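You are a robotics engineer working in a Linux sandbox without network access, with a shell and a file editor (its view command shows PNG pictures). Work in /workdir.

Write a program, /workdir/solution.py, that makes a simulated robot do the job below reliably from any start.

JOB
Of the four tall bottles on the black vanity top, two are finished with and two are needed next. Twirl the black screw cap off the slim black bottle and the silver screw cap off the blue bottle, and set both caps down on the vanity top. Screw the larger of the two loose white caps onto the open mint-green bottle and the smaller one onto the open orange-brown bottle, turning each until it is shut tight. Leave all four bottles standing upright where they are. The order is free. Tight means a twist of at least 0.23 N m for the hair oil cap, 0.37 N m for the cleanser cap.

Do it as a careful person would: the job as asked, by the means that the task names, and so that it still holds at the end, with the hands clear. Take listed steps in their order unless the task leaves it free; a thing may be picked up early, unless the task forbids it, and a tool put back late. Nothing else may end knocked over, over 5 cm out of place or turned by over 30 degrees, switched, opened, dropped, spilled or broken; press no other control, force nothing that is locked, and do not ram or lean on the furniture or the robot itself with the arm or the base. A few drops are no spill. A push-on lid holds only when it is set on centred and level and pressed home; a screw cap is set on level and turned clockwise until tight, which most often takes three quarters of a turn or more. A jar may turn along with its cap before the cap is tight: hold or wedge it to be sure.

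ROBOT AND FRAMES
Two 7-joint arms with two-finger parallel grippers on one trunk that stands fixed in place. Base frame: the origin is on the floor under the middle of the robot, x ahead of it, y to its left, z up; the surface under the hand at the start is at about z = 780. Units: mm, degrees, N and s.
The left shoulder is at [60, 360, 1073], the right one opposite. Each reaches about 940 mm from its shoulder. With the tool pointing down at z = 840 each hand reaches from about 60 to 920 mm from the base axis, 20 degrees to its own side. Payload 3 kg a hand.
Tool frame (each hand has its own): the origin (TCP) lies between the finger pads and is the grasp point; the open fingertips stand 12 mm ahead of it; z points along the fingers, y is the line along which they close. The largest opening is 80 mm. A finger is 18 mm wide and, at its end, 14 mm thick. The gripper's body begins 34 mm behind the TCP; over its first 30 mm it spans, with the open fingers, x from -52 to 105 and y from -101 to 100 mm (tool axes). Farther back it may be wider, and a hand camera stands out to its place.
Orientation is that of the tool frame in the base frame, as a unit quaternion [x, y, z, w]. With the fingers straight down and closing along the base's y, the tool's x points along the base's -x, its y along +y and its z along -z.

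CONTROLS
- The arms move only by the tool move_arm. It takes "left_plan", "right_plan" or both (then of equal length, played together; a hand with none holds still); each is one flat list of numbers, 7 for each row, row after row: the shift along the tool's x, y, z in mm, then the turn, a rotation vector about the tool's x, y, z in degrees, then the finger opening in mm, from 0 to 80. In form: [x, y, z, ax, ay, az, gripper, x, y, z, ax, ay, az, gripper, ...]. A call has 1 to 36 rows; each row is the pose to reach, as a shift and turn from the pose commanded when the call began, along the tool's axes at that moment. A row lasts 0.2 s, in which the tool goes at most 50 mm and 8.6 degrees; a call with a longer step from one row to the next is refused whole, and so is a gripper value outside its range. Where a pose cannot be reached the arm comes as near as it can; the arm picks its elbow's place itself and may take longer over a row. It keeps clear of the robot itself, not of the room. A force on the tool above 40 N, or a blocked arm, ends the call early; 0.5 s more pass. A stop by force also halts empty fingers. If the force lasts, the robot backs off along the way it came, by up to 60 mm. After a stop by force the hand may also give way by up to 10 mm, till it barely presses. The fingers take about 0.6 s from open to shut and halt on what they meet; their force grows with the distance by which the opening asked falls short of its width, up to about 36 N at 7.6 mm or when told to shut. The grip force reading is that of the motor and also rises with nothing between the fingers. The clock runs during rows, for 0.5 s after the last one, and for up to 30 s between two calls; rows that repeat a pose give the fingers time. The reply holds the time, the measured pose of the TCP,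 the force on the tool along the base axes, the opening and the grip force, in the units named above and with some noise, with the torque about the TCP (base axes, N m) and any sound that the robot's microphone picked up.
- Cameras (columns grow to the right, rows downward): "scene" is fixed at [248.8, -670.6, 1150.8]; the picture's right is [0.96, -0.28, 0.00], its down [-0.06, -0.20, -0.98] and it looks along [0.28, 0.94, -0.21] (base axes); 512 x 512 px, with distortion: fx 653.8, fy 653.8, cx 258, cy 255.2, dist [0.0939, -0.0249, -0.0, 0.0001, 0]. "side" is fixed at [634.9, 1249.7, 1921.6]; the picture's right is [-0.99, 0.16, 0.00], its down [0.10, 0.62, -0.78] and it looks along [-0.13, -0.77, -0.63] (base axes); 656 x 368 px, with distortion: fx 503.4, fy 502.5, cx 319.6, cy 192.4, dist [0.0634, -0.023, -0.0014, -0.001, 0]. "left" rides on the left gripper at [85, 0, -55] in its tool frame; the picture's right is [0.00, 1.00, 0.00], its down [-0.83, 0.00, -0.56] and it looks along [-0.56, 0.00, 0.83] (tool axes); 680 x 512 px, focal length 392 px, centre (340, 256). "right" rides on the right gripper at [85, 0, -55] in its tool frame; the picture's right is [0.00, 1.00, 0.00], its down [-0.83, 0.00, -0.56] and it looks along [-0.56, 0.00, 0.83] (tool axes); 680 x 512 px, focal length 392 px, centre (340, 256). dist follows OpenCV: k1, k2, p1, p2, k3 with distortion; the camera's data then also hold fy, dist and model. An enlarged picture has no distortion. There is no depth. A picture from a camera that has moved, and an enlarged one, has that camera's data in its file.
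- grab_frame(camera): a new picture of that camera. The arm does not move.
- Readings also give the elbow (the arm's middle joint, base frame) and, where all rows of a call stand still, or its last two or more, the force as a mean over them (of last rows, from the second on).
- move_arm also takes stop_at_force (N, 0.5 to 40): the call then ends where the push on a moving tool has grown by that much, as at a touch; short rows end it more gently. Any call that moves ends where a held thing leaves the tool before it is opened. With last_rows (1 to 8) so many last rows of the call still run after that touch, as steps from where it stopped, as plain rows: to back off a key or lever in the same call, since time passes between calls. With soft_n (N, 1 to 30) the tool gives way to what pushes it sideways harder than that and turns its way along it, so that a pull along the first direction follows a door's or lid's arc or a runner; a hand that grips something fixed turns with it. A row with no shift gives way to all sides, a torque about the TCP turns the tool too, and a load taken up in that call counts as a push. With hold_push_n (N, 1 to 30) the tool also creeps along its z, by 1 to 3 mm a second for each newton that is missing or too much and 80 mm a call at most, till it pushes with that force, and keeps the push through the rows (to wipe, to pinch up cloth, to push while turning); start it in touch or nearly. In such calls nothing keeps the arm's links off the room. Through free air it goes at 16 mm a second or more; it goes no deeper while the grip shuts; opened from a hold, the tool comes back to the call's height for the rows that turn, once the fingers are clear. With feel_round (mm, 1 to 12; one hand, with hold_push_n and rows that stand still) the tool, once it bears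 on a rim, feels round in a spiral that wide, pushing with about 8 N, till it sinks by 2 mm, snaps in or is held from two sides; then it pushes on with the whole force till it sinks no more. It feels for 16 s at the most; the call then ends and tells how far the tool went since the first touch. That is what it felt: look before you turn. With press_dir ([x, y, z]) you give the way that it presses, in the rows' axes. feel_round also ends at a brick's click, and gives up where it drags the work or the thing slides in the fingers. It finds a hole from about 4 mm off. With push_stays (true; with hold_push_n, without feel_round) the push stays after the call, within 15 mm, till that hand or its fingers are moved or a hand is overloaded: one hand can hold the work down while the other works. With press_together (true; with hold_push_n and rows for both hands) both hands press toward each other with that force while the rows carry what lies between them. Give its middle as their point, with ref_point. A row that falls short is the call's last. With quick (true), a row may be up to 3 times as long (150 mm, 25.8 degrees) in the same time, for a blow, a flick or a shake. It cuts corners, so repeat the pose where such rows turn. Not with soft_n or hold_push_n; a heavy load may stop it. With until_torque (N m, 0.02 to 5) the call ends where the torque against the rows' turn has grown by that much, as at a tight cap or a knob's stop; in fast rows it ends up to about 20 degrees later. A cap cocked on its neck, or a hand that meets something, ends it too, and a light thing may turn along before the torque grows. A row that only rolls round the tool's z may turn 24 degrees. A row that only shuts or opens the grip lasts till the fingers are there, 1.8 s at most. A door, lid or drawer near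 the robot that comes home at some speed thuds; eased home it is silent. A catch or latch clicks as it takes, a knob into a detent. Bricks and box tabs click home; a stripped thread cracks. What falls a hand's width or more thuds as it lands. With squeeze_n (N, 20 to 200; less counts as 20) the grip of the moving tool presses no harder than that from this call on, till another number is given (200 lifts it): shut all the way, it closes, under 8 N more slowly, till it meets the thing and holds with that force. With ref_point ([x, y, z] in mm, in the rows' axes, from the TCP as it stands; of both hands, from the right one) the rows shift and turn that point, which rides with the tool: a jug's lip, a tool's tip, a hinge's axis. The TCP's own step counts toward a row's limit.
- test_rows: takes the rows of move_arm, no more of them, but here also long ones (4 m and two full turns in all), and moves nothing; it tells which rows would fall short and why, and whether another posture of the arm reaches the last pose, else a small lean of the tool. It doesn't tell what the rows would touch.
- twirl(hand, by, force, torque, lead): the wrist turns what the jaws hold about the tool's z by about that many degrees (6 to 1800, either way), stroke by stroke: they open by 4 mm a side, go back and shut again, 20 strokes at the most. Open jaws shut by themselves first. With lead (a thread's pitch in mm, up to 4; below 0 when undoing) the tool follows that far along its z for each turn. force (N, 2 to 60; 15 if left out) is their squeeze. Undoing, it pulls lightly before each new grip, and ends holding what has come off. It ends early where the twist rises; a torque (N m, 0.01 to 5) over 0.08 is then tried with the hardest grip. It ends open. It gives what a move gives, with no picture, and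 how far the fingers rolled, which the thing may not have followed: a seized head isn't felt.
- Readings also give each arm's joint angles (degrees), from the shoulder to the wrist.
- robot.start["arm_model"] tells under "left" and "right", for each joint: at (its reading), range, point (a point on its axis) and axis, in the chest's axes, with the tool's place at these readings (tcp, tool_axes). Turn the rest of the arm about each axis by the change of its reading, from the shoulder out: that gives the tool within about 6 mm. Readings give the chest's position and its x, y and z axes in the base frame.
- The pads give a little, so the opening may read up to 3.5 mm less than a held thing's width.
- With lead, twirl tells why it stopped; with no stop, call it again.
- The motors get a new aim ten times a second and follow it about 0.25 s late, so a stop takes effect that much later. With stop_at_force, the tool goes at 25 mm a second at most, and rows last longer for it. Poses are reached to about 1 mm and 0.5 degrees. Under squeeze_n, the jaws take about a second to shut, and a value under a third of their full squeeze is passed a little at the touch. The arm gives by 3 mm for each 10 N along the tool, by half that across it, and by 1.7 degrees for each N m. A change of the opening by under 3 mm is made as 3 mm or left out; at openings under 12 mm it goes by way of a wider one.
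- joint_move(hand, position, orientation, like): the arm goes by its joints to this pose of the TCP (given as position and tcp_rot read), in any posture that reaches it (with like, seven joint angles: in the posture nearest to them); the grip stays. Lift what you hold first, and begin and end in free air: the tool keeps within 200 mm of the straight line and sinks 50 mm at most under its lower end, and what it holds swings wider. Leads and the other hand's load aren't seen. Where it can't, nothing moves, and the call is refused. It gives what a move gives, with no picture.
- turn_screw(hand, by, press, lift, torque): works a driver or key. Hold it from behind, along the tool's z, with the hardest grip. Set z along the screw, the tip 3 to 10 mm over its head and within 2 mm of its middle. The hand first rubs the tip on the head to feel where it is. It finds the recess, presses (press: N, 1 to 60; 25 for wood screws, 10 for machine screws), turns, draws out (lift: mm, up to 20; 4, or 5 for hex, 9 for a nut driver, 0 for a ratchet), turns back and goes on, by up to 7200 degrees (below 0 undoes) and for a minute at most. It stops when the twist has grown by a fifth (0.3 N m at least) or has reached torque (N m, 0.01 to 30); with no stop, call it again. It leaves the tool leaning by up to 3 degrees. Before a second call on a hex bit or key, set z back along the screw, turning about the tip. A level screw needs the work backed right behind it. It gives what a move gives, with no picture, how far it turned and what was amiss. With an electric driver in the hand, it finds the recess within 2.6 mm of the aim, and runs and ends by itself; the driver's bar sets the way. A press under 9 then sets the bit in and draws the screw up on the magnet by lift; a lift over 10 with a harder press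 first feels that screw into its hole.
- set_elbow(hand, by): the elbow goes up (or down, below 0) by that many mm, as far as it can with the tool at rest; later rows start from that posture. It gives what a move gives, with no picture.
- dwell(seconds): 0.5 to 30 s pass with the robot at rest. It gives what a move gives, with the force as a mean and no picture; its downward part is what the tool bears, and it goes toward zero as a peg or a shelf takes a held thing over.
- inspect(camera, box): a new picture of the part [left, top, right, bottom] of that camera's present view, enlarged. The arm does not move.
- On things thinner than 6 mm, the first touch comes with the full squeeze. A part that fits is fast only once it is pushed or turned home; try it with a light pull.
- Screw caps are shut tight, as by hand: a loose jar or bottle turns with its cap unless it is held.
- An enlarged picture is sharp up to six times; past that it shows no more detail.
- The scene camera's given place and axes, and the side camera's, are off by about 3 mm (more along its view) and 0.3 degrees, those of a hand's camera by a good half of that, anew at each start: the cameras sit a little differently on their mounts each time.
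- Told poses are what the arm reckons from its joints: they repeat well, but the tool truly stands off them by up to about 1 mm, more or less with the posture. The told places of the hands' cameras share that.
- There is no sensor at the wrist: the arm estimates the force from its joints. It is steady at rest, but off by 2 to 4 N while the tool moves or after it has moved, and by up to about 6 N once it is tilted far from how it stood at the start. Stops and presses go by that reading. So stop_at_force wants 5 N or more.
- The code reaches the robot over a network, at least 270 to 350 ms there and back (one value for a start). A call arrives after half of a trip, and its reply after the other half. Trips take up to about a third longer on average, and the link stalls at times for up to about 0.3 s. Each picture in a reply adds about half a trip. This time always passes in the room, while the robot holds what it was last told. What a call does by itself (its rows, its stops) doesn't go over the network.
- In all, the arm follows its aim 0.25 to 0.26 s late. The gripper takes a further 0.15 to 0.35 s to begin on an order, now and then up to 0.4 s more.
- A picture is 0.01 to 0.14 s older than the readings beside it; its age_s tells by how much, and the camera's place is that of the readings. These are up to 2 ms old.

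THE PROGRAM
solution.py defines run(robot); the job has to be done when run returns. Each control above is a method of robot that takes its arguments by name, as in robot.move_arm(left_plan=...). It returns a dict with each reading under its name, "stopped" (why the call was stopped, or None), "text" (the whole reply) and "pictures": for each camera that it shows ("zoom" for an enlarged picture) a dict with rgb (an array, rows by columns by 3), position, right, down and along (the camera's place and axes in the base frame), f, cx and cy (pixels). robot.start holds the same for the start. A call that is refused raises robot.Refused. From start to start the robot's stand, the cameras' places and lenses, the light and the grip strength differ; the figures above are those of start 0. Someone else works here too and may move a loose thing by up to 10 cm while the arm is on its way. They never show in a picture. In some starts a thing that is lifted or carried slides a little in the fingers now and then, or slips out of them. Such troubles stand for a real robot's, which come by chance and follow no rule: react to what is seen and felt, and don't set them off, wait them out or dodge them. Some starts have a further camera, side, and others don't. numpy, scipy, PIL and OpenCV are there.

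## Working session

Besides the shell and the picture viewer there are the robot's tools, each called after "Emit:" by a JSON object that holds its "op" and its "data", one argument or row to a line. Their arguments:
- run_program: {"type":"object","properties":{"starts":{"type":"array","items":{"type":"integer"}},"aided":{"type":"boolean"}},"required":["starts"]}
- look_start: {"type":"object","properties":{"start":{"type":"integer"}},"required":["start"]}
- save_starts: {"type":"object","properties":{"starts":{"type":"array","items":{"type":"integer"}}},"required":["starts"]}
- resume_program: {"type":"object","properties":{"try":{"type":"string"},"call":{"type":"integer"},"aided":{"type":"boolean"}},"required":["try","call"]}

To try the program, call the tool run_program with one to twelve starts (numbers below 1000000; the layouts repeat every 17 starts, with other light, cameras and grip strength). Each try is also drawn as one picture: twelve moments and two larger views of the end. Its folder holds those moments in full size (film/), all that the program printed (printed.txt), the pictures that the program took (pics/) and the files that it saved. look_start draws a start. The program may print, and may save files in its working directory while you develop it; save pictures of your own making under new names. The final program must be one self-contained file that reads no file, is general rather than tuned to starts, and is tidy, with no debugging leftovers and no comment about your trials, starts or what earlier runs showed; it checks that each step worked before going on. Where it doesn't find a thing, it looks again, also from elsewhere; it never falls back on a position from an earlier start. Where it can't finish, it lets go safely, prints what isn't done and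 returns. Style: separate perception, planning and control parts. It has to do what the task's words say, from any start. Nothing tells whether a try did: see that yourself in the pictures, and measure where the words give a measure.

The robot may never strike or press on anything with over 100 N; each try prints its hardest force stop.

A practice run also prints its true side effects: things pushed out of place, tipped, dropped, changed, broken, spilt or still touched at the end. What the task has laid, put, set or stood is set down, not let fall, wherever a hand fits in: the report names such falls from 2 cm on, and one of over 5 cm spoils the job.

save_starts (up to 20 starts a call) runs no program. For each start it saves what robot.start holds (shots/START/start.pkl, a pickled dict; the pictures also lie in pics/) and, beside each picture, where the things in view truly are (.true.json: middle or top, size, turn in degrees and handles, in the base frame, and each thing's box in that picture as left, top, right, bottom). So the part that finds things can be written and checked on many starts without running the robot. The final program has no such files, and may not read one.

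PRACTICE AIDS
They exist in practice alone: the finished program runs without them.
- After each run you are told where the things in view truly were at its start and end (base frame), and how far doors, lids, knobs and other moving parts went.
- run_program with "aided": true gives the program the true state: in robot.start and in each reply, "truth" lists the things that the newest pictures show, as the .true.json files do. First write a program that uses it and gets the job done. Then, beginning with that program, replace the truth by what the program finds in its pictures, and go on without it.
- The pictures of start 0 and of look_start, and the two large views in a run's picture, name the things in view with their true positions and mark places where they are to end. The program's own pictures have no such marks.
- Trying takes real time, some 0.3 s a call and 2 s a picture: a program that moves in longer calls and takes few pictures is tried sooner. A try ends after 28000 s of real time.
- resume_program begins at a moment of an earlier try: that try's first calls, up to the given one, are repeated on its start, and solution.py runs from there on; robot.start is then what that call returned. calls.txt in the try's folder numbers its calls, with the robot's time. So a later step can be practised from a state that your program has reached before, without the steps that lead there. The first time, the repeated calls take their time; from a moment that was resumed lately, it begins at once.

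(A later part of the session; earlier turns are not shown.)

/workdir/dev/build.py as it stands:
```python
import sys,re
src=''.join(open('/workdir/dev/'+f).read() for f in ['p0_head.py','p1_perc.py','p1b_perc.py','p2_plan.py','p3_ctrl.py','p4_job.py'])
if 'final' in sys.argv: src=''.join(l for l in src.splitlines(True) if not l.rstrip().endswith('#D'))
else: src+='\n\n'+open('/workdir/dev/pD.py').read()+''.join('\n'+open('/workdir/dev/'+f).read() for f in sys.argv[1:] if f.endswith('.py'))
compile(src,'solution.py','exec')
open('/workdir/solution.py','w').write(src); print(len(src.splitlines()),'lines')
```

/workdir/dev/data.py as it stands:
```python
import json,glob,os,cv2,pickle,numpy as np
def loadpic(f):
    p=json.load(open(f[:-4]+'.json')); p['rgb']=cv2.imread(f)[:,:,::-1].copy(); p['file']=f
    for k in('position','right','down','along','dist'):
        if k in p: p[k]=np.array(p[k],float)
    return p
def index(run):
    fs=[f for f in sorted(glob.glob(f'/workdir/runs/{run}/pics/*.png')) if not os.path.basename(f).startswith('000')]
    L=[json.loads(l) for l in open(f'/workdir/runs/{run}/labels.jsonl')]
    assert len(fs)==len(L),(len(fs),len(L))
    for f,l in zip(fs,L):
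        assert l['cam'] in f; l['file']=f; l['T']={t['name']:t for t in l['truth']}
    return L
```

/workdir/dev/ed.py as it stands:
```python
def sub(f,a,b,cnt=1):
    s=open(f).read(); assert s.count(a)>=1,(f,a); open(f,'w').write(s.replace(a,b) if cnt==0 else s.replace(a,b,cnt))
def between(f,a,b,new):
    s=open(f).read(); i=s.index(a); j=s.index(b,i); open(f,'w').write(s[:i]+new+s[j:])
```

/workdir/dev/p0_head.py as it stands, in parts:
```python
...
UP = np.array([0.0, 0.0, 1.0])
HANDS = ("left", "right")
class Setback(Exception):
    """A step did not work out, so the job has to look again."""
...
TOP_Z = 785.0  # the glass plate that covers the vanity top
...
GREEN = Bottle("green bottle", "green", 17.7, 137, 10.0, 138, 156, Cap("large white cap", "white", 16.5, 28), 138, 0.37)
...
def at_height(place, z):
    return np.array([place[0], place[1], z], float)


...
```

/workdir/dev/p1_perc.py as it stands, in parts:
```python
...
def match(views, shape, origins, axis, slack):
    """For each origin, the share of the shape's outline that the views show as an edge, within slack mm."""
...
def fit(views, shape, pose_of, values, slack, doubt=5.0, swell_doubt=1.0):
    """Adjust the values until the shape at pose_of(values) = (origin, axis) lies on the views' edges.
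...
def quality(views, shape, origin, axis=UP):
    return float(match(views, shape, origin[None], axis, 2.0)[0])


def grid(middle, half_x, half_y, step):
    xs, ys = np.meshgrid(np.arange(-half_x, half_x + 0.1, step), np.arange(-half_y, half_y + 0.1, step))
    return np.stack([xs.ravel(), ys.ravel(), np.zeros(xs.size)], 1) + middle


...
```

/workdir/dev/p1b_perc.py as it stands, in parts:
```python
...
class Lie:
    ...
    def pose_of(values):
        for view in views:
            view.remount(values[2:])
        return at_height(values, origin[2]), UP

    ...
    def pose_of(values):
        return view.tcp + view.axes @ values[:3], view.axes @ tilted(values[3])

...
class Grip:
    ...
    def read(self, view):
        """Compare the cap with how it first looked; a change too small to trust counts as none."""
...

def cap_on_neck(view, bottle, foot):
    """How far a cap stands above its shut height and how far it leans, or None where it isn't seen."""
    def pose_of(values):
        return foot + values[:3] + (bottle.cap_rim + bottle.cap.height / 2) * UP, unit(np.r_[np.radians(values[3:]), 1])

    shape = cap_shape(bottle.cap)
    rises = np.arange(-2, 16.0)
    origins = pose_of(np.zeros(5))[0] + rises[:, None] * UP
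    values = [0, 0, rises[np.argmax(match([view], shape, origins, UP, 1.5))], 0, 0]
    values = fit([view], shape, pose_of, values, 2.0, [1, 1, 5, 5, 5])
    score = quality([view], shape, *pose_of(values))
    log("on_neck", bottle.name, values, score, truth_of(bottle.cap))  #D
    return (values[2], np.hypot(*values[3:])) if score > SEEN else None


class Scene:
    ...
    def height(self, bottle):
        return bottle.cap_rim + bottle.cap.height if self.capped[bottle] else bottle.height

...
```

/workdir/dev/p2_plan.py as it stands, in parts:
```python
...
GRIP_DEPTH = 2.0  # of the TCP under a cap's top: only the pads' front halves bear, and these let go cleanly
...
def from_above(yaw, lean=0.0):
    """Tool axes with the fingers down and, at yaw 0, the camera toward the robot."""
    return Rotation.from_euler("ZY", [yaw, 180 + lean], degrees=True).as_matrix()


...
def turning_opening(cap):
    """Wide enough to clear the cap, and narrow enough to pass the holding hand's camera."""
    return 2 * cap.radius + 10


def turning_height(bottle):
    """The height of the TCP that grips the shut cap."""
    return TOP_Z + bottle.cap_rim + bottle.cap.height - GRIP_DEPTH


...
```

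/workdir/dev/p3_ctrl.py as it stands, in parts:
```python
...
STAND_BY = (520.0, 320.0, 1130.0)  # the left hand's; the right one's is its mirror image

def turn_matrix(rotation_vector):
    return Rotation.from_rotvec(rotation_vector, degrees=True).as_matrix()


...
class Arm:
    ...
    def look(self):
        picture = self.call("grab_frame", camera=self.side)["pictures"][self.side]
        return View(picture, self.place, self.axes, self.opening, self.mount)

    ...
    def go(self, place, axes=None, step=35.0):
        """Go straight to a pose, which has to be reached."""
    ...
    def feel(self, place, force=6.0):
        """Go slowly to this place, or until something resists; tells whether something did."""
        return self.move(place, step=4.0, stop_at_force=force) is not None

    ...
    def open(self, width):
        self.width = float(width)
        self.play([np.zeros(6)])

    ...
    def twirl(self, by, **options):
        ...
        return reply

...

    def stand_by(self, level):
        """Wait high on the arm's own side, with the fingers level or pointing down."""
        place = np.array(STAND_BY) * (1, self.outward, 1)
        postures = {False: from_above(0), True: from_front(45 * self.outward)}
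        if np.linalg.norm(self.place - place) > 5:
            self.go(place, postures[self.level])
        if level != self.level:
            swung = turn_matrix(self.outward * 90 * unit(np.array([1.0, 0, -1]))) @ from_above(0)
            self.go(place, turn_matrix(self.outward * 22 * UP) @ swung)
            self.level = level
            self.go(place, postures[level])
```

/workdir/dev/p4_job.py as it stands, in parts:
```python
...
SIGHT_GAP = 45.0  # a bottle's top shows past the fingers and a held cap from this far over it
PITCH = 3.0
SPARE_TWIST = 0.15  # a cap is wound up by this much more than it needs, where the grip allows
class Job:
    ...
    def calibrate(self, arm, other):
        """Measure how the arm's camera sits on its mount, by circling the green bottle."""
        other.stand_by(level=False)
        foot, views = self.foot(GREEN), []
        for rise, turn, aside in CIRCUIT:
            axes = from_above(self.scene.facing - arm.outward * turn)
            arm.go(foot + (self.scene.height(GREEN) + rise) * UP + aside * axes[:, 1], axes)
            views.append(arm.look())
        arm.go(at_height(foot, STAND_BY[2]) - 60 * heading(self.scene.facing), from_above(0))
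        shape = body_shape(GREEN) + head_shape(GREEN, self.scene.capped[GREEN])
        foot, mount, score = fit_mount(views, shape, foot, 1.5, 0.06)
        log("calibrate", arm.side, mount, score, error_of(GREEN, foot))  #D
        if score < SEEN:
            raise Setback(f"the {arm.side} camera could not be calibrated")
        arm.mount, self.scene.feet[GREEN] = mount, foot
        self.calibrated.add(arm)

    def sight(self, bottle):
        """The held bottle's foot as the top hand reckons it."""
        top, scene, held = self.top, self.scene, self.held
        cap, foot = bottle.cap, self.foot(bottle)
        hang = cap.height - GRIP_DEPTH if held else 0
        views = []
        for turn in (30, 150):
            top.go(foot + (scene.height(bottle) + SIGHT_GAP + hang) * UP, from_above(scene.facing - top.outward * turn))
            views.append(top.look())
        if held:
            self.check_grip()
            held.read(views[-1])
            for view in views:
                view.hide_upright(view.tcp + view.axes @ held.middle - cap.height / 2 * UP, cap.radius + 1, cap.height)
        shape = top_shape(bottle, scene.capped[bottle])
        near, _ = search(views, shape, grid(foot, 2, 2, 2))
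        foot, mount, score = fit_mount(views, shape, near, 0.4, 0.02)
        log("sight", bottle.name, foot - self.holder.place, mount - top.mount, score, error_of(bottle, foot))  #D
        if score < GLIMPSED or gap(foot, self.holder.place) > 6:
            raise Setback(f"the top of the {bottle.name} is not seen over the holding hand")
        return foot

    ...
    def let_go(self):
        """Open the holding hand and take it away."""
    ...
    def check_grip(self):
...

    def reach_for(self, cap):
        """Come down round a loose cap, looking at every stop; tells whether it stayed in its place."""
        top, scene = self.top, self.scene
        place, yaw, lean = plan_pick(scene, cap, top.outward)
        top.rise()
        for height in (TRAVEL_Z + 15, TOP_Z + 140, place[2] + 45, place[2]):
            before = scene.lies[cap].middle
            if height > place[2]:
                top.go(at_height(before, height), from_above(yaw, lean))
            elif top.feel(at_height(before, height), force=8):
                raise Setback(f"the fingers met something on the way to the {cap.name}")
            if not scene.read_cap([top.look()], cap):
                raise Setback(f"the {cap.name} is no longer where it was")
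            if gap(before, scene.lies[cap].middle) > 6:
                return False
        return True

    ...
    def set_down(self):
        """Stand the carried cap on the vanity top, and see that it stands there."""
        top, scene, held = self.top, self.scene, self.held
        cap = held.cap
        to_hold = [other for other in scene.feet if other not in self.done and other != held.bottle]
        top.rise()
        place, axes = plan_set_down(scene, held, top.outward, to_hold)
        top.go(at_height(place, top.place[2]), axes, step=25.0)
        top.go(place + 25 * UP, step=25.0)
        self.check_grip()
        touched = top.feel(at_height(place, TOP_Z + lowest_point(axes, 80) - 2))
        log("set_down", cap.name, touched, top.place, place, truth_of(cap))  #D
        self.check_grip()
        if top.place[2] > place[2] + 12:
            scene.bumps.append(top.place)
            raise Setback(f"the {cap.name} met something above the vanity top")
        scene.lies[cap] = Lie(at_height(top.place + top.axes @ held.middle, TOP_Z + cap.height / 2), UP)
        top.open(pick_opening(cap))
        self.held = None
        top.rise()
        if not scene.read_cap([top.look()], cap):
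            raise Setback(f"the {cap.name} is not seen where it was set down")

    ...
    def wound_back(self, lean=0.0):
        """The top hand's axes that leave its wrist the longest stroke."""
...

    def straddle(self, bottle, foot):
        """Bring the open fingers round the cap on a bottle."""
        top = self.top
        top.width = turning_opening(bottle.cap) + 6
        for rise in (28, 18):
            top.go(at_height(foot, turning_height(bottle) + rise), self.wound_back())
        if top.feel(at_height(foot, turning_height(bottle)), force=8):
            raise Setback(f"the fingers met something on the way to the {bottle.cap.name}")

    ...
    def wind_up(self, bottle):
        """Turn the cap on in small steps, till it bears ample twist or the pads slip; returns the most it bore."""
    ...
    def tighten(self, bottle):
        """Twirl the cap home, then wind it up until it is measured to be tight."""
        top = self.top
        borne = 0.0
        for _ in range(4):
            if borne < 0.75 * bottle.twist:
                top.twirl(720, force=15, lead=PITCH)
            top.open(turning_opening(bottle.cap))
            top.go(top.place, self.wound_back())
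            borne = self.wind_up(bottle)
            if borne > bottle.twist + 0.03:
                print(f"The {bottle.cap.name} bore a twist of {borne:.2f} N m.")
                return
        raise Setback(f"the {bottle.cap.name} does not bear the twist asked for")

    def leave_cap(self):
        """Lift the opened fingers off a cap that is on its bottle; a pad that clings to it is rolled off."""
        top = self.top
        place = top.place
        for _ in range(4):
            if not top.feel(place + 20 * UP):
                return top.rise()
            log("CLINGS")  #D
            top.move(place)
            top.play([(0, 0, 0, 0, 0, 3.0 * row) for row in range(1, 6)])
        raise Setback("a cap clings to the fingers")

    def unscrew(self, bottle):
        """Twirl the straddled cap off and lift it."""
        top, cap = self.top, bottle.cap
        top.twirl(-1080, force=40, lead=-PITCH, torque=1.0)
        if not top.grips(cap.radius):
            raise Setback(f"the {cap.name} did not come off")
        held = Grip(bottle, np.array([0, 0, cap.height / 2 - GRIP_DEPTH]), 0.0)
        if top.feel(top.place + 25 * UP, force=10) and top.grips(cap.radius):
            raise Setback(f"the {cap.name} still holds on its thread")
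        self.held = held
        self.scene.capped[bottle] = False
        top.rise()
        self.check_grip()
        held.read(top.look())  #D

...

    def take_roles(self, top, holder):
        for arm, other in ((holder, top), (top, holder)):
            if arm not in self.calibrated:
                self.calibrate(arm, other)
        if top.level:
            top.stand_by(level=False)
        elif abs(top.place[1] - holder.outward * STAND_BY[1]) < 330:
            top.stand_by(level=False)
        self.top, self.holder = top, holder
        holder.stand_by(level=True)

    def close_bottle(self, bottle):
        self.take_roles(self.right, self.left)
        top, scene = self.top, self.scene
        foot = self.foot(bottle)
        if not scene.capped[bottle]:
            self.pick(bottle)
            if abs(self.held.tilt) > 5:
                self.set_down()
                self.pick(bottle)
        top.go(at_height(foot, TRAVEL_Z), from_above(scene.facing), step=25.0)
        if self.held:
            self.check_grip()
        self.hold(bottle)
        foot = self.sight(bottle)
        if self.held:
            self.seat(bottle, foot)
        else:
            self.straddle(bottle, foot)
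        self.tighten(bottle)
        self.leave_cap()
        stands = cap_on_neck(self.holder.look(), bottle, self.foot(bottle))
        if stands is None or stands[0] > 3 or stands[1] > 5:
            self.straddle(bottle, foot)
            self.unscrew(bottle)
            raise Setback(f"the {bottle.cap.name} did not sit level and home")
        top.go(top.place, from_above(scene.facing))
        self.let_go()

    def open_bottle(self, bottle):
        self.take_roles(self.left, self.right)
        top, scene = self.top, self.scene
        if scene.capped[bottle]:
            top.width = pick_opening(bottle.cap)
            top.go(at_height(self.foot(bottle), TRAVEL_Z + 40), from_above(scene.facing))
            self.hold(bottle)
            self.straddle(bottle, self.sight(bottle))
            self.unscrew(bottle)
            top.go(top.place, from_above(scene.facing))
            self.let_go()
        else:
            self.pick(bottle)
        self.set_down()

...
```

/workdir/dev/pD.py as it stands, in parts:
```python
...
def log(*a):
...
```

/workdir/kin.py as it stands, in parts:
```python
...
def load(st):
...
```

Emit:
{"op": "run_program", "data": {
  "starts": [5,2],
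  "aided": true
}}

```text
start 5: the program ran to its end; ended at 2094 s after 887 calls; force stops 0; side effects: none; picture: runs/017_start5/film.png
truly, at the start (base frame, mm): styling gel bottle middle [622.0, 193.0, 861.0], turned -88.0 degrees; toner bottle middle [625.0, 63.0, 851.0], turned -88.0 degrees; cleanser bottle middle [629.0, -67.0, 863.0], turned -88.0 degrees; hair oil bottle middle [633.0, -197.0, 856.0], turned -88.0 degrees; styling gel cap middle [622.0, 193.0, 932.0], turned -88.0 degrees; toner cap middle [625.0, 63.0, 914.0], turned -88.0 degrees; powder brush middle [859.0, 372.0, 1232.0], turned -88.0 degrees; buffing brush middle [834.0, 403.0, 1224.0], turned -88.0 degrees; lily hair clip middle [850.0, -543.0, 1042.0], turned -131.0 degrees; potted succulent middle [833.0, -375.0, 880.0], turned -88.0 degrees; brush holder middle [870.0, 407.0, 1183.0], turned -88.0 degrees; liner brush middle [833.0, 440.0, 1223.0], turned -88.0 degrees; claw clip jaw middle [887.0, -499.0, 1020.0], turned to -0.0 degrees (shut 0.0, open 38.0); blush brush middle [883.0, 393.0, 1228.0], turned -88.0 degrees; claw clip middle [889.0, -487.0, 997.0], turned -131.0 degrees; trinket box lid middle [871.0, 393.0, 1029.0], turned to -0.0 degrees (shut 0.0, open 95.0)
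truly, at the end (base frame, mm): styling gel bottle middle [622.0, 193.0, 861.0], turned -88.0 degrees; toner bottle middle [626.0, 63.0, 851.0], turned -88.0 degrees; cleanser bottle middle [632.0, -67.0, 863.0], turned -88.0 degrees; hair oil bottle middle [631.0, -197.0, 856.0], turned -89.0 degrees; hair oil cap middle [631.0, -197.0, 924.0], turned -36.0 degrees; buffing brush middle [834.0, 403.0, 1224.0], turned -88.0 degrees; liner brush middle [833.0, 440.0, 1223.0], turned -88.0 degrees; styling gel cap middle [537.0, 192.0, 797.0], turned -128.0 degrees; brow pencil cap middle [861.0, 434.0, 1063.0], turned -88.0 degrees; brush holder middle [870.0, 407.0, 1183.0], turned -88.0 degrees; powder brush middle [859.0, 372.0, 1232.0], turned -88.0 degrees; trinket box lid middle [871.0, 393.0, 1029.0], turned to -0.0 degrees (shut 0.0, open 95.0); dahlia hair clip middle [480.0, -499.0, 796.0], turned -131.0 degrees; lip gloss cap middle [879.0, 443.0, 1069.0], turned -88.0 degrees; trinket box middle [871.0, 393.0, 996.0], turned -88.0 degrees; blush brush middle [883.0, 393.0, 1228.0], turned -88.0 degrees
truly, parts that move: claw clip jaw turns from 0 (shut) to 38 (open) degrees: -0 at the start, -0 to -0 on the way, -0 at the end; trinket box lid turns from 0 (shut) to 95 (open) degrees: -0 at the start, -0 to -0 on the way, -0 at the end; mirror dimmer key slides from 0 (shut) to 2 (open) mm: -0 at the start, -0 to -0 on the way, -0 at the end; mirror power key slides from 0 (shut) to 2 (open) mm: -0 at the start, -0 to -0 on the way, -0 at the end; mirror colour key slides from 0 (shut) to 2 (open) mm: -0 at the start, -0 to -0 on the way, -0 at the end; wide vanity drawer slides from 0 (shut) to 281 (open) mm: 24 at the start, 24 to 24 on the way, 24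 at the end; contour palette lid turns from 0 (shut) to 130 (open) degrees: -0 at the start, -0 to -0 on the way, -0 at the end; end vanity drawer slides from 0 (shut) to 281 (open) mm: 0 at the start, 0 to 0 on the way, 0 at the end
The large white cap bore a twist of 0.56 N m.
Looking again: the large white cap did not sit level and home.
The large white cap bore a twist of 0.46 N m.
Looking again: the large white cap did not sit level and home.
The large white cap bore a twist of 0.49 N m.
Looking again: the large white cap did not sit level and home.
The large white cap bore a twist of 0.59 N m.
Looking again: the large white cap did not sit level and home.
The large white cap bore a twist of 0.47 N m.
Looking again: the large white cap did not sit level and home.
The small white cap bore a twist of 0.35 N m.
Looking again: the small white cap did not sit level and home.
The small white cap bore a twist of 0.29 N m.
Looking again: the small white cap did not sit level and home.
The small white cap bore a twist of 0.30 N m.
Looking again: the small white cap did not sit level and home.
The small white cap bore a twist of 0.32 N m.
Not done: the green bottle is not shut tight.

start 2: the program ran to its end; ended at 487 s after 287 calls; force stops 0; side effects: none; picture: runs/017_start2/film.png
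truly, at the start (base frame, mm): styling gel bottle middle [615.0, 113.0, 861.0], turned -97.0 degrees; toner bottle middle [600.0, -16.0, 851.0], turned -97.0 degrees; cleanser bottle middle [585.0, -146.0, 863.0], turned -97.0 degrees; hair oil bottle middle [570.0, -275.0, 856.0], turned -97.0 degrees; styling gel cap middle [615.0, 113.0, 932.0], turned -97.0 degrees; toner cap middle [600.0, -16.0, 914.0], turned -97.0 degrees; trinket box middle [891.0, 274.0, 996.0], turned -97.0 degrees; serum cap middle [853.0, 256.0, 906.0], turned -97.0 degrees; cuticle oil cap middle [867.0, 152.0, 864.0], turned -97.0 degrees; brush holder middle [892.0, 288.0, 1183.0], turned -97.0 degrees; buffing brush middle [856.0, 289.0, 1224.0], turned -97.0 degrees; rose hair clip middle [743.0, -634.0, 1163.0], turned -140.0 degrees; powder brush middle [876.0, 255.0, 1232.0], turned -97.0 degrees; rose hair clip middle [775.0, -604.0, 1259.0], turned -140.0 degrees; lily hair clip middle [827.0, -568.0, 1105.0], turned -140.0 degrees; blush brush middle [903.0, 273.0, 1228.0], turned -97.0 degrees
truly, at the end (base frame, mm): styling gel bottle middle [615.0, 113.0, 861.0], turned -97.0 degrees; toner bottle middle [600.0, -16.0, 851.0], turned -97.0 degrees; cleanser bottle middle [585.0, -146.0, 863.0], turned -97.0 degrees; hair oil bottle middle [570.0, -275.0, 856.0], turned -97.0 degrees; styling gel cap middle [615.0, 113.0, 932.0], turned -97.0 degrees; hair oil cap middle [480.0, -265.0, 793.0], turned -97.0 degrees; buffing brush middle [856.0, 289.0, 1224.0], turned -97.0 degrees; potted succulent middle [742.0, -480.0, 880.0], turned -97.0 degrees; brush holder middle [892.0, 288.0, 1183.0], turned -97.0 degrees; cleanser cap middle [495.0, -136.0, 799.0], turned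 -97.0 degrees; rose hair clip middle [743.0, -634.0, 1163.0], turned -140.0 degrees; toner cap middle [600.0, -16.0, 914.0], turned -97.0 degrees; powder brush middle [876.0, 255.0, 1232.0], turned -97.0 degrees; lily hair clip middle [827.0, -568.0, 1105.0], turned -140.0 degrees; lily hair clip middle [708.0, -668.0, 1095.0], turned -140.0 degrees; rose hair clip middle [775.0, -604.0, 1259.0], turned -140.0 degrees
truly, parts that move: claw clip jaw turns from 0 (shut) to 38 (open) degrees: -0 at the start, -0 to -0 on the way, -0 at the end; mirror dimmer key slides from 0 (shut) to 2 (open) mm: -0 at the start, -0 to -0 on the way, -0 at the end; mirror power key slides from 0 (shut) to 2 (open) mm: -0 at the start, -0 to -0 on the way, -0 at the end; mirror colour key slides from 0 (shut) to 2 (open) mm: -0 at the start, -0 to -0 on the way, -0 at the end; wide vanity drawer slides from 0 (shut) to 281 (open) mm: 24 at the start, 24 to 24 on the way, 24 at the end; contour palette lid turns from 0 (shut) to 130 (open) degrees: -0 at the start, -0 to -0 on the way, -0 at the end; end vanity drawer slides from 0 (shut) to 281 (open) mm: 0 at the start, 0 to 0 on the way, 0 at the end
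Looking again: the left arm did not reach its pose.
Looking again: the left arm did not reach its pose.
Looking again: the left arm did not reach its pose.
Looking again: the left arm did not reach its pose.
Looking again: the left arm did not reach its pose.
Looking again: the left arm did not reach its pose.
Looking again: the left arm did not reach its pose.
Looking again: the left arm did not reach its pose.
Looking again: the left arm did not reach its pose.
Looking again: the left arm did not reach its pose.
Looking again: the left arm was stopped: stopped in row 1 (left hand): the arm was blocked (hand on the other arm); the commanded pose is now the measured one.
Looking again: the left arm did not reach its pose.
Looking again: the left arm did not reach its pose.
Looking again: the left arm did not reach its pose.
Looking again: the left arm did not reach its pose.
Looking again: the left arm did not reach its pose.
Looking again: the left arm did not reach its pose.
Looking again: the left arm did not reach its pose.
Looking again: the left arm did not reach its pose.
Looking again: the left arm did not reach its pose.
Not done: the black bottle is not uncapped; the blue bottle is not uncapped; the green bottle is not shut tight; the orange bottle is not shut tight.
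```

```bash
cd /workdir; grep "^   \(on_neck\|wind_up\|seat\|felt\|CLINGS\|sight\)" runs/017_start5/log.txt | cut -c1-200 | sed -n '1,12p;21,28p;33,40p'; grep -A1 "'twirl'" runs/017_start5/log.txt | grep rolled | cut -c1-110 | sed -n '1,4p;11,13p;18,19p'; echo; grep -m1 -B8 SETBACK runs/017_start2/log.txt | cut -c1-170; grep -m1 -B3 "blocked" runs/017_start2/log.txt | cut -c1-250; ls runs/017_start5/pics | wc -l
```

```text
   sight green bottle [  0.24  -0.45 -75.3 ] [ 0.14 -0.05  0.09  0.    0.    0.  ] 0.45 [-0.46 -0.35]
   seat large white cap [0. 0. 0. 0.] [ 0.  -0.  25.4] 15.3 [-0.7 -3.3  1.4]
   wind_up green bottle [-0.08  0.22  0.22  0.22  0.24  0.12  0.11  0.31  0.33  0.43  0.56]
   on_neck green bottle [ 2.1   0.37  1.43 -1.91  0.93] 0.12 ([631.0, -66.0, 937.0], 2)
   sight green bottle [  0.65  -0.41 -75.3 ] [-0.04  0.02 -0.02 -0.   -0.   -0.  ] 0.47 [-0.65 -0.61]
   seat large white cap [0. 0. 0. 0.] [-0.05 -0.   25.9 ] 14.9 [ 0.2 -2.3  0.8]
   wind_up green bottle [-0.04  0.3   0.29  0.46  0.33  0.37  0.4   0.39]
   on_neck green bottle [ 0.83  0.1   0.45 -0.5   0.2 ] 0.14 ([629.0, -66.0, 937.0], 0)
   sight green bottle [ -0.79  -0.53 -75.3 ] [ 0.09 -0.2   0.05  0.    0.    0.  ] 0.47 [-0.09  0.07]
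   seat large white cap [0. 0. 0. 0.] [ 0.1  0.  26. ] 14.9 [ 0.2 -2.1  1.1]
   wind_up green bottle [-0.05  0.19  0.22  0.31  0.31  0.29  0.31  0.37  0.35  0.37  0.28  0.28]
   wind_up green bottle [-0.02  0.22  0.21  0.3   0.35  0.23  0.34  0.33  0.37  0.32  0.29  0.19  0.22]
   wind_up green bottle [-0.05  0.21  0.26  0.3   0.28  0.18  0.32  0.38  0.3   0.32  0.24  0.26]
   wind_up green bottle [-0.17  0.22  0.25  0.37]
   wind_up green bottle [-0.04  0.17  0.23  0.33  0.31  0.3   0.34  0.27  0.34  0.3   0.25]
   wind_up green bottle [-0.03  0.25  0.35  0.47  0.38  0.32  0.26  0.33]
   on_neck green bottle [ 0.81  0.39  0.53 -1.14  0.25] 0.13 ([631.0, -67.0, 937.0], 0)
   sight orange bottle [ -0.77   0.08 -64.6 ] [-0.1   0.07 -0.02 -0.   -0.   -0.  ] 0.6 [-0.77 -0.02]
   seat small white cap [0. 0. 0. 0.] [-0.06 -0.   14.7 ] 8.4 [-1.3 -0.9  4.5]
   wind_up orange bottle [0.02 0.31 0.27 0.35 0.3  0.21 0.2  0.1 ]
   on_neck orange bottle [-2.12  0.22  2.02 -5.47 -0.35] 0.56 ([632.0, -197.0, 924.0], 0)
   sight orange bottle [ -0.36  -0.13 -64.1 ] [ 0.06  0.06  0.11 -0.    0.   -0.  ] 0.59 [-0.46  0.17]
   seat small white cap [0. 0. 0. 0.] [-0.   0.  14.1] 8.3 [ 1.1 -0.6  1.9]
   wind_up orange bottle [-0.09  0.23  0.2   0.22  0.29  0.25  0.24  0.29  0.3 ]
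   on_neck orange bottle [-1.44  0.44  1.94 -5.12  0.05] 0.51 ([632.0, -197.0, 924.0], 0)
   sight orange bottle [ -0.27  -0.33 -65.  ] [ 0.04  0.12  0.09 -0.   -0.   -0.  ] 0.58 [-0.67  0.17]
   seat small white cap [0. 0. 0. 0.] [ 0.  -0.  14.7] 8.3 [ 0.6 -1.9  1.9]
   wind_up orange bottle [-0.17  0.15  0.12  0.19  0.32]
   fingers rolled: 281.0 | strokes: 5 | stopped: it turns too hard, or the strokes slip, at about 0.51 N m
   fingers rolled: -460.0 | strokes: 4 | stopped: it has come off its thread and is still held
   fingers rolled: 279.0 | strokes: 5 | stopped: it turns too hard, or the strokes slip, at about 0.56 N m
   fingers rolled: -450.0 | strokes: 4 | stopped: it has come off its thread and is still held
   fingers rolled: 275.0 | strokes: 5 | stopped: it turns too hard, or the strokes slip, at about 0.39 N m
   fingers rolled: -450.0 | strokes: 4 | stopped: it has come off its thread and is still held
   fingers rolled: 284.0 | strokes: 5 | stopped: it turns too hard, or the strokes slip, at about 0.37 N m
   fingers rolled: -420.0 | strokes: 3 | stopped: it has come off its thread and is still held
   fingers rolled: -430.0 | strokes: 3 | stopped: it has come off its thread and is still held

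# 10 ['calibrate', 'take_roles'] move_arm left {}  [ 578.1 -198.9  980.7] o 80.0 0.1 F [-0. -0. -0.] Tz -0.07 q [ 63. -13.  72.  46.] t 17.9
# 11 ['calibrate', 'take_roles'] look left
# 12 ['calibrate', 'take_roles'] move_arm left {}  [ 583.1 -146.   981.2] o 80.0 0.0 F [-2.  1. -0.] Tz 0.05 q [ 77. -22.  67. -42.] t 21.8
# 13 ['calibrate', 'take_roles'] look left
# 14 ['calibrate', 'take_roles'] move_arm left {}  [ 584.9 -145.9  981. ] o 80.0 0.1 F [-0. -1. -1.] Tz -0.18 q [  75.  -34.   72. -126.] t 25.6
# 15 ['calibrate', 'take_roles'] look left
# 16 ['calibrate', 'take_roles'] move_arm left {}  [ 553.3 -141.9 1058. ] o 80.0 0.1 F [ 0. -0. -2.] Tz -0.08 q [ 79. -18.  73. -34.] t 29.6
# 17 ['calibrate', 'take_roles'] move_arm left {}  [ 513.6 -140.9 1121.6] o 80.0 0.0 F [-28.  10. -16.] Tz -2.71 q [ 81. -11.  77.  49.] t 33.0
   SETBACK the left arm did not reach its pose
# 160 ['calibrate', 'take_roles'] move_arm left {}  [590.9 -91.  981.1] o 80.0 0.0 F [-0. -2.  1.] Tz 0.04 q [ 84. -64.  84.  64.] t 280.1
# 161 ['calibrate', 'take_roles'] look left
# 162 ['calibrate', 'take_roles'] move_arm left {}  [ 578.4 -196.5  980.4] o 80.0 0.1 F [-1.  0. -0.] Tz 0.21 q [ 61. -65.  88.  63.] t 282.9
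# 163 ['calibrate', 'take_roles'] move_arm left {} stopped in row 1 (left hand): the arm was blocked (hand on the other arm); the commanded pose is now the measured one [ 571.7 -199.1  972.4] o 80.0 0.1 F [ 1.  1. -2.] Tz 0.14 q [ 61. -58.  85.  61.]
348
```

```bash
cd /workdir/dev && python3 - <<'E'
from tl import *
L=index('017_start5')
for a,b in zip(L,L[1:]):
    if a['tag']=='sight' and b['tag']=='close_bottle':
        nm='cleanser' if a['pose']['right'][2]>30 else 'hair oil'
        y=lambda l,k:l['T'][nm+' '+k]['yaw']
        print(nm,a['n'],(y(a,'cap')-y(b,'cap')-y(a,'bottle')+y(b,'bottle'))%360)
import pickle
s=pickle.load(open('/workdir/shots/0/start.pkl','rb')); print([j['range'] for j in s['arm_model']['left']['joints']] if 'joints' in s['arm_model']['left'] else s['arm_model']['left'].keys())
E
grep "^   wind_up" ../runs/017_start5/log.txt | cut -c1-150 | sed -n '9,12p'; grep -A1 "'twirl', 'tighten'" ../runs/017_start5/log.txt | grep rolled | cut -c1-110 | sed -n '4,14p'
```

```text
cleanser 60 262.0
cleanser 141 262.0
cleanser 219 261.0
cleanser 336 263.0
cleanser 415 261.0
hair oil 535 263.0
hair oil 614 265.0
hair oil 698 266.0
hair oil 778 265.0
dict_keys(['at', 'range', 'point', 'axis', 'slides', 'tcp', 'tool_axes'])
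   wind_up green bottle [-0.04  0.17  0.23  0.33  0.31  0.3   0.34  0.27  0.34  0.3   0.25]
   wind_up green bottle [-0.03  0.25  0.35  0.47  0.38  0.32  0.26  0.33]
   wind_up orange bottle [0.02 0.31 0.27 0.35 0.3  0.21 0.2  0.1 ]
   wind_up orange bottle [-0.03  0.16  0.13  0.12  0.09  0.25  0.24  0.28  0.29  0.25  0.23  0.19  0.22]
   fingers rolled: 283.0 | strokes: 5 | stopped: it turns too hard, or the strokes slip, at about 0.60 N m
   fingers rolled: 279.0 | strokes: 5 | stopped: it turns too hard, or the strokes slip, at about 0.56 N m
   fingers rolled: 275.0 | strokes: 5 | stopped: it turns too hard, or the strokes slip, at about 0.39 N m
   fingers rolled: 284.0 | strokes: 5 | stopped: it turns too hard, or the strokes slip, at about 0.37 N m
   fingers rolled: 280.0 | strokes: 5 | stopped: it turns too hard, or the strokes slip, at about 0.40 N m
   fingers rolled: 279.0 | strokes: 5 | stopped: it turns too hard, or the strokes slip, at about 0.41 N m
```

```bash
cd /workdir/dev && python3 - <<'E'
from ed import *
import pickle
s=pickle.load(open('/workdir/shots/0/start.pkl','rb')); print(s['arm_model']['left']['range'])
f='p1b_perc.py'
sub(f,'def cap_on_neck(view, bottle, foot):','def cap_on_neck(views, bottle, foot):')
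between(f,'    rises = np.arange(-2, 16.0)','    log("on_neck"','''    shifts = np.vstack([grid(rise * UP, 4, 4, 1) for rise in range(-2, 16)])
    values = [*shifts[np.argmax(match(views, shape, pose_of(np.zeros(5))[0] + shifts, UP, 1.5))], 0, 0]
    values = fit(views, shape, pose_of, values, 2.0)
    score = quality(views, shape, *pose_of(values))
''')
f='p3_ctrl.py'
between(f,'    def stand_by','        postures =','''    def stand_by(self, level, clear_of=None):
        """Wait high on the arm's own side, fingers level or down, well off the other hand and the place it is bound for."""
        others = [self.readings[f"{hand}_position"] for hand in HANDS if hand != self.side]
        nearest = max(self.outward * other[1] for other in others + [clear_of] if other is not None)
        aside = np.clip(nearest + STAND_OFF - STAND_BY[1], 0, 220)
        place = (STAND_BY + aside * np.array([0.3 if level or self.level else -0.3, 1, 0])) * (1, self.outward, 1)
''')
sub(f,'''        if np.linalg.norm(self.place - place) > 5:
''','''        if np.linalg.norm(self.place - place) > 20 or level != self.level:
''')
sub(f,'''

def turn_matrix''','''
STAND_OFF = 320.0  # a waiting hand keeps this far to the side of the working one


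def turn_matrix''')
s=open(f).read().replace('image\n\nSTAND_OFF','image\nSTAND_OFF'); open(f,'w').write(s)
f='p4_job.py'
sub(f,'''        other.stand_by(level=False)
        foot, views = self.foot(GREEN), []
''','''        foot, views = self.foot(GREEN), []
        other.stand_by(level=False, clear_of=foot)
''')
between(f,'    def sight','        if held:\n            self.check_grip()','''    def circle(self, bottle, turns):
        """Views of a bottle's top from these yaws."""
        top, scene, views = self.top, self.scene, []
        hang = bottle.cap.height - GRIP_DEPTH if self.held else 0
        for turn in turns:
            top.go(self.foot(bottle) + (scene.height(bottle) + SIGHT_GAP + hang) * UP,
                   from_above(scene.facing - top.outward * turn))
            views.append(top.look())
        return views

    def sight(self, bottle):
        """The held bottle's foot as the top hand reckons it."""
        scene, held = self.scene, self.held
        cap, foot = bottle.cap, self.foot(bottle)
        views = self.circle(bottle, (30, 150))
''')
sub(f,'mount - top.mount','mount - self.top.mount')
sub(f,'''        top.rise()
        for height in''','''        top.rise()
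        self.holder.stand_by(self.holder.level, clear_of=place)
        for height in''')
sub(f,'''        top.go(at_height(place, top.place[2]), axes, step=25.0)''','''        self.holder.stand_by(self.holder.level, clear_of=place)
        top.go(at_height(place, top.place[2]), axes, step=25.0)''')
between(f,'        borne = 0.0\n','    def leave_cap','''        borne = 0.0
        for _ in range(5):
            top.twirl(720, force=15, lead=PITCH, torque=bottle.twist + SPARE_TWIST)
            top.open(turning_opening(bottle.cap))
            top.go(top.place, self.wound_back())
            borne = max(borne, self.wind_up(bottle))
            if borne > bottle.twist + 0.05:
                break
        if borne < bottle.twist:
            raise Setback(f"the {bottle.cap.name} bore a twist of only {borne:.2f} N m")
        print(f"The {bottle.cap.name} bore a twist of {borne:.2f} N m.")

''')
sub(f,'''                return top.rise()
''','''                return
''')
between(f,'        stands = cap_on_neck','        self.let_go()\n\n    def open_bottle','''        self.check_seated(bottle, foot)
        top.rise()
        top.go(top.place, from_above(scene.facing))
''')
sub(f,'''    def unscrew(''','''    def check_seated(self, bottle, foot):
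        """See that the tight cap is level and home; one that is cocked is taken off again."""
        stands = cap_on_neck(self.circle(bottle, (150, 30)), bottle, foot)
        if stands is None:
            raise Setback(f"the {bottle.cap.name} is not seen on its bottle")
        rise, lean = stands
        if rise > 2.5 or lean > 6:
            self.straddle(bottle, foot + rise * UP)
            self.unscrew(bottle)
            raise Setback(f"the {bottle.cap.name} did not sit level and home")

    def unscrew(''')
between(f,'        for rise in (28, 18):','            raise Setback(f"the fingers met something on the way to the {bottle.cap','''        place = foot + (turning_height(bottle) - TOP_Z) * UP
        for rise in (28, 18):
            top.go(place + rise * UP, self.wound_back())
        if top.feel(place, force=8):
''')
between(f,'    def take_roles','    def close_bottle','''    def take_roles(self, top, holder, bottle):
        for arm, other in ((holder, top), (top, holder)):
            if arm not in self.calibrated:
                self.calibrate(arm, other)
        self.top, self.holder = top, holder
        if top.level:
            top.stand_by(level=False)
        holder.stand_by(level=True, clear_of=self.foot(bottle))

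''')
sub(f,'self.take_roles(self.right, self.left)','self.take_roles(self.right, self.left, bottle)')
sub(f,'self.take_roles(self.left, self.right)','self.take_roles(self.left, self.right, bottle)')
E
python3 build.py; cat > /workdir/dev/sum.sh <<'E'
#!/bin/bash
# brief of a run's logs
for d in /workdir/runs/$1_start*; do echo "== $(basename $d)"; grep "^   \($2\)" $d/log.txt | sed 's/ bottle//; s/white //; s/array//g; s/  */ /g' | cut -c1-${3:-170}; done
E
chmod +x sum.sh
```

```text
[[-164.0, 164.0], [-99.0, 99.0], [-164.0, 164.0], [6.0, 174.0], [-164.0, 164.0], [-33.0, 179.0], [-209.0, 119.0]]
1300 lines
```

Emit:
{"op": "run_program", "data": {
  "starts": [2,1,6],
  "aided": true
}}

```text
start 2: the program ran to its end; ended at 507 s after 227 calls; force stops 0; side effects: none; picture: runs/018_start2/film.png
truly, at the start (base frame, mm): styling gel bottle middle [615.0, 113.0, 861.0], turned -97.0 degrees; toner bottle middle [600.0, -16.0, 851.0], turned -97.0 degrees; cleanser bottle middle [585.0, -146.0, 863.0], turned -97.0 degrees; hair oil bottle middle [570.0, -275.0, 856.0], turned -97.0 degrees; styling gel cap middle [615.0, 113.0, 932.0], turned -97.0 degrees; toner cap middle [600.0, -16.0, 914.0], turned -97.0 degrees; trinket box middle [891.0, 274.0, 996.0], turned -97.0 degrees; serum cap middle [853.0, 256.0, 906.0], turned -97.0 degrees; cuticle oil cap middle [867.0, 152.0, 864.0], turned -97.0 degrees; brush holder middle [892.0, 288.0, 1183.0], turned -97.0 degrees; buffing brush middle [856.0, 289.0, 1224.0], turned -97.0 degrees; rose hair clip middle [743.0, -634.0, 1163.0], turned -140.0 degrees; powder brush middle [876.0, 255.0, 1232.0], turned -97.0 degrees; rose hair clip middle [775.0, -604.0, 1259.0], turned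 -140.0 degrees; lily hair clip middle [827.0, -568.0, 1105.0], turned -140.0 degrees; blush brush middle [903.0, 273.0, 1228.0], turned -97.0 degrees
truly, at the end (base frame, mm): styling gel bottle middle [614.0, 113.0, 861.0], turned -97.0 degrees; toner bottle middle [601.0, -17.0, 851.0], turned -97.0 degrees; cleanser bottle middle [585.0, -145.0, 863.0], turned -97.0 degrees; hair oil bottle middle [570.0, -275.0, 856.0], turned -97.0 degrees; hair oil cap middle [570.0, -275.0, 924.0], turned 141.0 degrees; cleanser cap middle [585.0, -145.0, 937.0], turned 151.0 degrees; buffing brush middle [856.0, 289.0, 1224.0], turned -97.0 degrees; potted succulent middle [742.0, -480.0, 880.0], turned -97.0 degrees; brush holder middle [892.0, 288.0, 1183.0], turned -97.0 degrees; rose hair clip middle [743.0, -634.0, 1163.0], turned -140.0 degrees; styling gel cap middle [526.0, 123.0, 797.0], turned -126.0 degrees; powder brush middle [876.0, 255.0, 1232.0], turned -97.0 degrees; lily hair clip middle [827.0, -568.0, 1105.0], turned -140.0 degrees; lily hair clip middle [708.0, -668.0, 1095.0], turned -140.0 degrees; cherry lip oil cap middle [800.0, -343.0, 848.0], turned -97.0 degrees; rose hair clip middle [775.0, -604.0, 1259.0], turned -140.0 degrees
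truly, parts that move: claw clip jaw turns from 0 (shut) to 38 (open) degrees: -0 at the start, -0 to -0 on the way, -0 at the end; mirror power key slides from 0 (shut) to 2 (open) mm: -0 at the start, -0 to -0 on the way, -0 at the end; mirror dimmer key slides from 0 (shut) to 2 (open) mm: -0 at the start, -0 to -0 on the way, -0 at the end; mirror colour key slides from 0 (shut) to 2 (open) mm: -0 at the start, -0 to -0 on the way, -0 at the end; claw clip jaw turns from 0 (shut) to 38 (open) degrees: -0 at the start, -0 to -0 on the way, -0 at the end; claw clip jaw turns from 0 (shut) to 38 (open) degrees: -0 at the start, -0 to -0 on the way, -0 at the end; wide vanity drawer slides from 0 (shut) to 281 (open) mm: 24 at the start, 24 to 24 on the way, 24 at the end; contour palette lid turns from 0 (shut) to 130 (open) degrees: -0 at the start, -0 to -0 on the way, -0 at the end
The large white cap bore a twist of 0.48 N m.
The small white cap bore a twist of 0.48 N m.
Done: two bottles uncapped, two shut tight.

start 1: the program ran to its end; ended at 592 s after 247 calls; force stops 0; side effects: none; picture: runs/018_start1/film.png
truly, at the start (base frame, mm): styling gel bottle middle [625.0, 113.0, 861.0], turned -95.0 degrees; toner bottle middle [615.0, -17.0, 851.0], turned -95.0 degrees; cleanser bottle middle [604.0, -146.0, 863.0], turned -95.0 degrees; hair oil bottle middle [594.0, -276.0, 856.0], turned -95.0 degrees; styling gel cap middle [625.0, 113.0, 932.0], turned -95.0 degrees; toner cap middle [615.0, -17.0, 914.0], turned -95.0 degrees; buffing brush middle [859.0, 298.0, 1224.0], turned -95.0 degrees; liner brush middle [862.0, 335.0, 1223.0], turned -95.0 degrees; brush holder middle [896.0, 298.0, 1183.0], turned -95.0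 degrees; trinket box lid middle [894.0, 284.0, 1029.0], turned to -0.0 degrees (shut 0.0, open 95.0); rose hair clip middle [780.0, -628.0, 1163.0], turned -138.0 degrees; brow pencil cap middle [889.0, 327.0, 1063.0], turned -95.0 degrees; trinket box middle [894.0, 284.0, 996.0], turned -95.0 degrees; lily hair clip middle [747.0, -664.0, 1095.0], turned -138.0 degrees; rose hair clip middle [812.0, -597.0, 1259.0], turned -138.0 degrees; lip gloss cap middle [907.0, 333.0, 1069.0], turned -95.0 degrees
truly, at the end (base frame, mm): styling gel bottle middle [625.0, 113.0, 861.0], turned -95.0 degrees; toner bottle middle [614.0, -16.0, 851.0], turned -95.0 degrees; cleanser bottle middle [605.0, -146.0, 863.0], turned -96.0 degrees; hair oil bottle middle [594.0, -276.0, 856.0], turned -95.0 degrees; hair oil cap middle [594.0, -276.0, 924.0], turned 143.0 degrees; cleanser cap middle [605.0, -146.0, 937.0], turned 162.0 degrees; black perfume bottle middle [867.0, 466.0, 1177.0], turned -95.0 degrees; potted succulent middle [774.0, -475.0, 880.0], turned -95.0 degrees; styling gel cap middle [540.0, 120.0, 797.0], turned -132.0 degrees; black perfume cap middle [867.0, 466.0, 1221.0], turned -95.0 degrees; rose hair clip middle [780.0, -628.0, 1163.0], turned -138.0 degrees; trinket box middle [894.0, 284.0, 996.0], turned -95.0 degrees; pencil tub middle [902.0, 380.0, 1007.0], turned -95.0 degrees; serum cap middle [858.0, 265.0, 906.0], turned -95.0 degrees; lily hair clip middle [747.0, -664.0, 1095.0], turned -138.0 degrees; mini claw clip middle [820.0, -604.0, 1118.0], turned -138.0 degrees
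truly, parts that move: trinket box lid turns from 0 (shut) to 95 (open) degrees: -0 at the start, -0 to -0 on the way, -0 at the end; claw clip jaw turns from 0 (shut) to 38 (open) degrees: -0 at the start, -0 to -0 on the way, -0 at the end; mirror power key slides from 0 (shut) to 2 (open) mm: -0 at the start, -0 to -0 on the way, -0 at the end; mirror dimmer key slides from 0 (shut) to 2 (open) mm: -0 at the start, -0 to -0 on the way, -0 at the end; mirror colour key slides from 0 (shut) to 2 (open) mm: -0 at the start, -0 to -0 on the way, -0 at the end; end vanity drawer slides from 0 (shut) to 281 (open) mm: 0 at the start, 0 to 0 on the way, 0 at the end; wide vanity drawer slides from 0 (shut) to 281 (open) mm: 24 at the start, 24 to 24 on the way, 24 at the end; contour palette lid turns from 0 (shut) to 130 (open) degrees: -0 at the start, -0 to -0 on the way, -0 at the end
The large white cap bore a twist of 0.42 N m.
The small white cap bore a twist of 0.38 N m.
Done: two bottles uncapped, two shut tight.

start 6: the program ran to its end; ended at 548 s after 239 calls; force stops 0; side effects: none; picture: runs/018_start6/film.png
truly, at the start (base frame, mm): styling gel bottle middle [549.0, 271.0, 861.0], turned -85.0 degrees; toner bottle middle [560.0, 141.0, 851.0], turned -85.0 degrees; cleanser bottle middle [572.0, 12.0, 863.0], turned -85.0 degrees; hair oil bottle middle [583.0, -118.0, 856.0], turned -85.0 degrees; styling gel cap middle [549.0, 271.0, 932.0], turned -85.0 degrees; toner cap middle [560.0, 141.0, 914.0], turned -85.0 degrees; hair oil cap middle [494.0, -127.0, 793.0], turned -85.0 degrees; trinket box lid middle [786.0, 485.0, 1029.0], turned to -0.0 degrees (shut 0.0, open 95.0); buffing brush middle [748.0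, 493.0, 1224.0], turned -85.0 degrees; powder brush middle [775.0, 464.0, 1232.0], turned -85.0 degrees; trinket box middle [786.0, 485.0, 996.0], turned -85.0 degrees; brush holder middle [785.0, 499.0, 1183.0], turned -85.0 degrees; serum cap middle [753.0, 460.0, 906.0], turned -85.0 degrees; brow pencil cap middle [773.0, 526.0, 1063.0], turned -85.0 degrees; cuticle oil cap middle [788.0, 361.0, 864.0], turned -85.0 degrees; liner brush middle [745.0, 530.0, 1223.0], turned -85.0 degrees
truly, at the end (base frame, mm): styling gel bottle middle [549.0, 271.0, 861.0], turned -85.0 degrees; toner bottle middle [560.0, 142.0, 851.0], turned -85.0 degrees; cleanser bottle middle [569.0, 11.0, 863.0], turned -85.0 degrees; hair oil bottle middle [583.0, -118.0, 856.0], turned -85.0 degrees; hair oil cap middle [583.0, -118.0, 924.0], turned 171.0 degrees; buffing brush middle [748.0, 493.0, 1224.0], turned -85.0 degrees; powder brush middle [775.0, 464.0, 1232.0], turned -85.0 degrees; lily hair clip middle [799.0, -475.0, 1095.0], turned -128.0 degrees; lily hair clip middle [729.0, -562.0, 1193.0], turned -128.0 degrees; liner brush middle [745.0, 530.0, 1223.0], turned -85.0 degrees; rose hair clip middle [826.0, -434.0, 1163.0], turned -128.0 degrees; brush holder middle [785.0, 499.0, 1183.0], turned -85.0 degrees; mini claw clip middle [786.0, -498.0, 1177.0], turned -128.0 degrees; trinket box lid middle [786.0, 485.0, 1029.0], turned to -0.0 degrees (shut 0.0, open 95.0); claw clip jaw middle [708.0, -594.0, 1139.0], turned to -0.0 degrees (shut 0.0, open 38.0); brow pencil cap middle [773.0, 526.0, 1063.0], turned -85.0 degrees
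truly, parts that move: trinket box lid turns from 0 (shut) to 95 (open) degrees: -0 at the start, -0 to -0 on the way, -0 at the end; claw clip jaw turns from 0 (shut) to 38 (open) degrees: -0 at the start, -0 to -0 on the way, -0 at the end; claw clip jaw turns from 0 (shut) to 38 (open) degrees: -0 at the start, -0 to -0 on the way, -0 at the end; claw clip jaw turns from 0 (shut) to 38 (open) degrees: -0 at the start, -0 to -0 on the way, -0 at the end; mirror power key slides from 0 (shut) to 2 (open) mm: -0 at the start, -0 to -0 on the way, -0 at the end; mirror dimmer key slides from 0 (shut) to 2 (open) mm: -0 at the start, -0 to -0 on the way, -0 at the end; mirror colour key slides from 0 (shut) to 2 (open) mm: -0 at the start, -0 to -0 on the way, -0 at the end; end vanity drawer slides from 0 (shut) to 281 (open) mm: 0 at the start, 0 to 0 on the way, 0 at the end
Looking again: the left arm did not reach its pose.
The large white cap bore a twist of 0.53 N m.
The small white cap bore a twist of 0.55 N m.
Done: two bottles uncapped, two shut tight.
```

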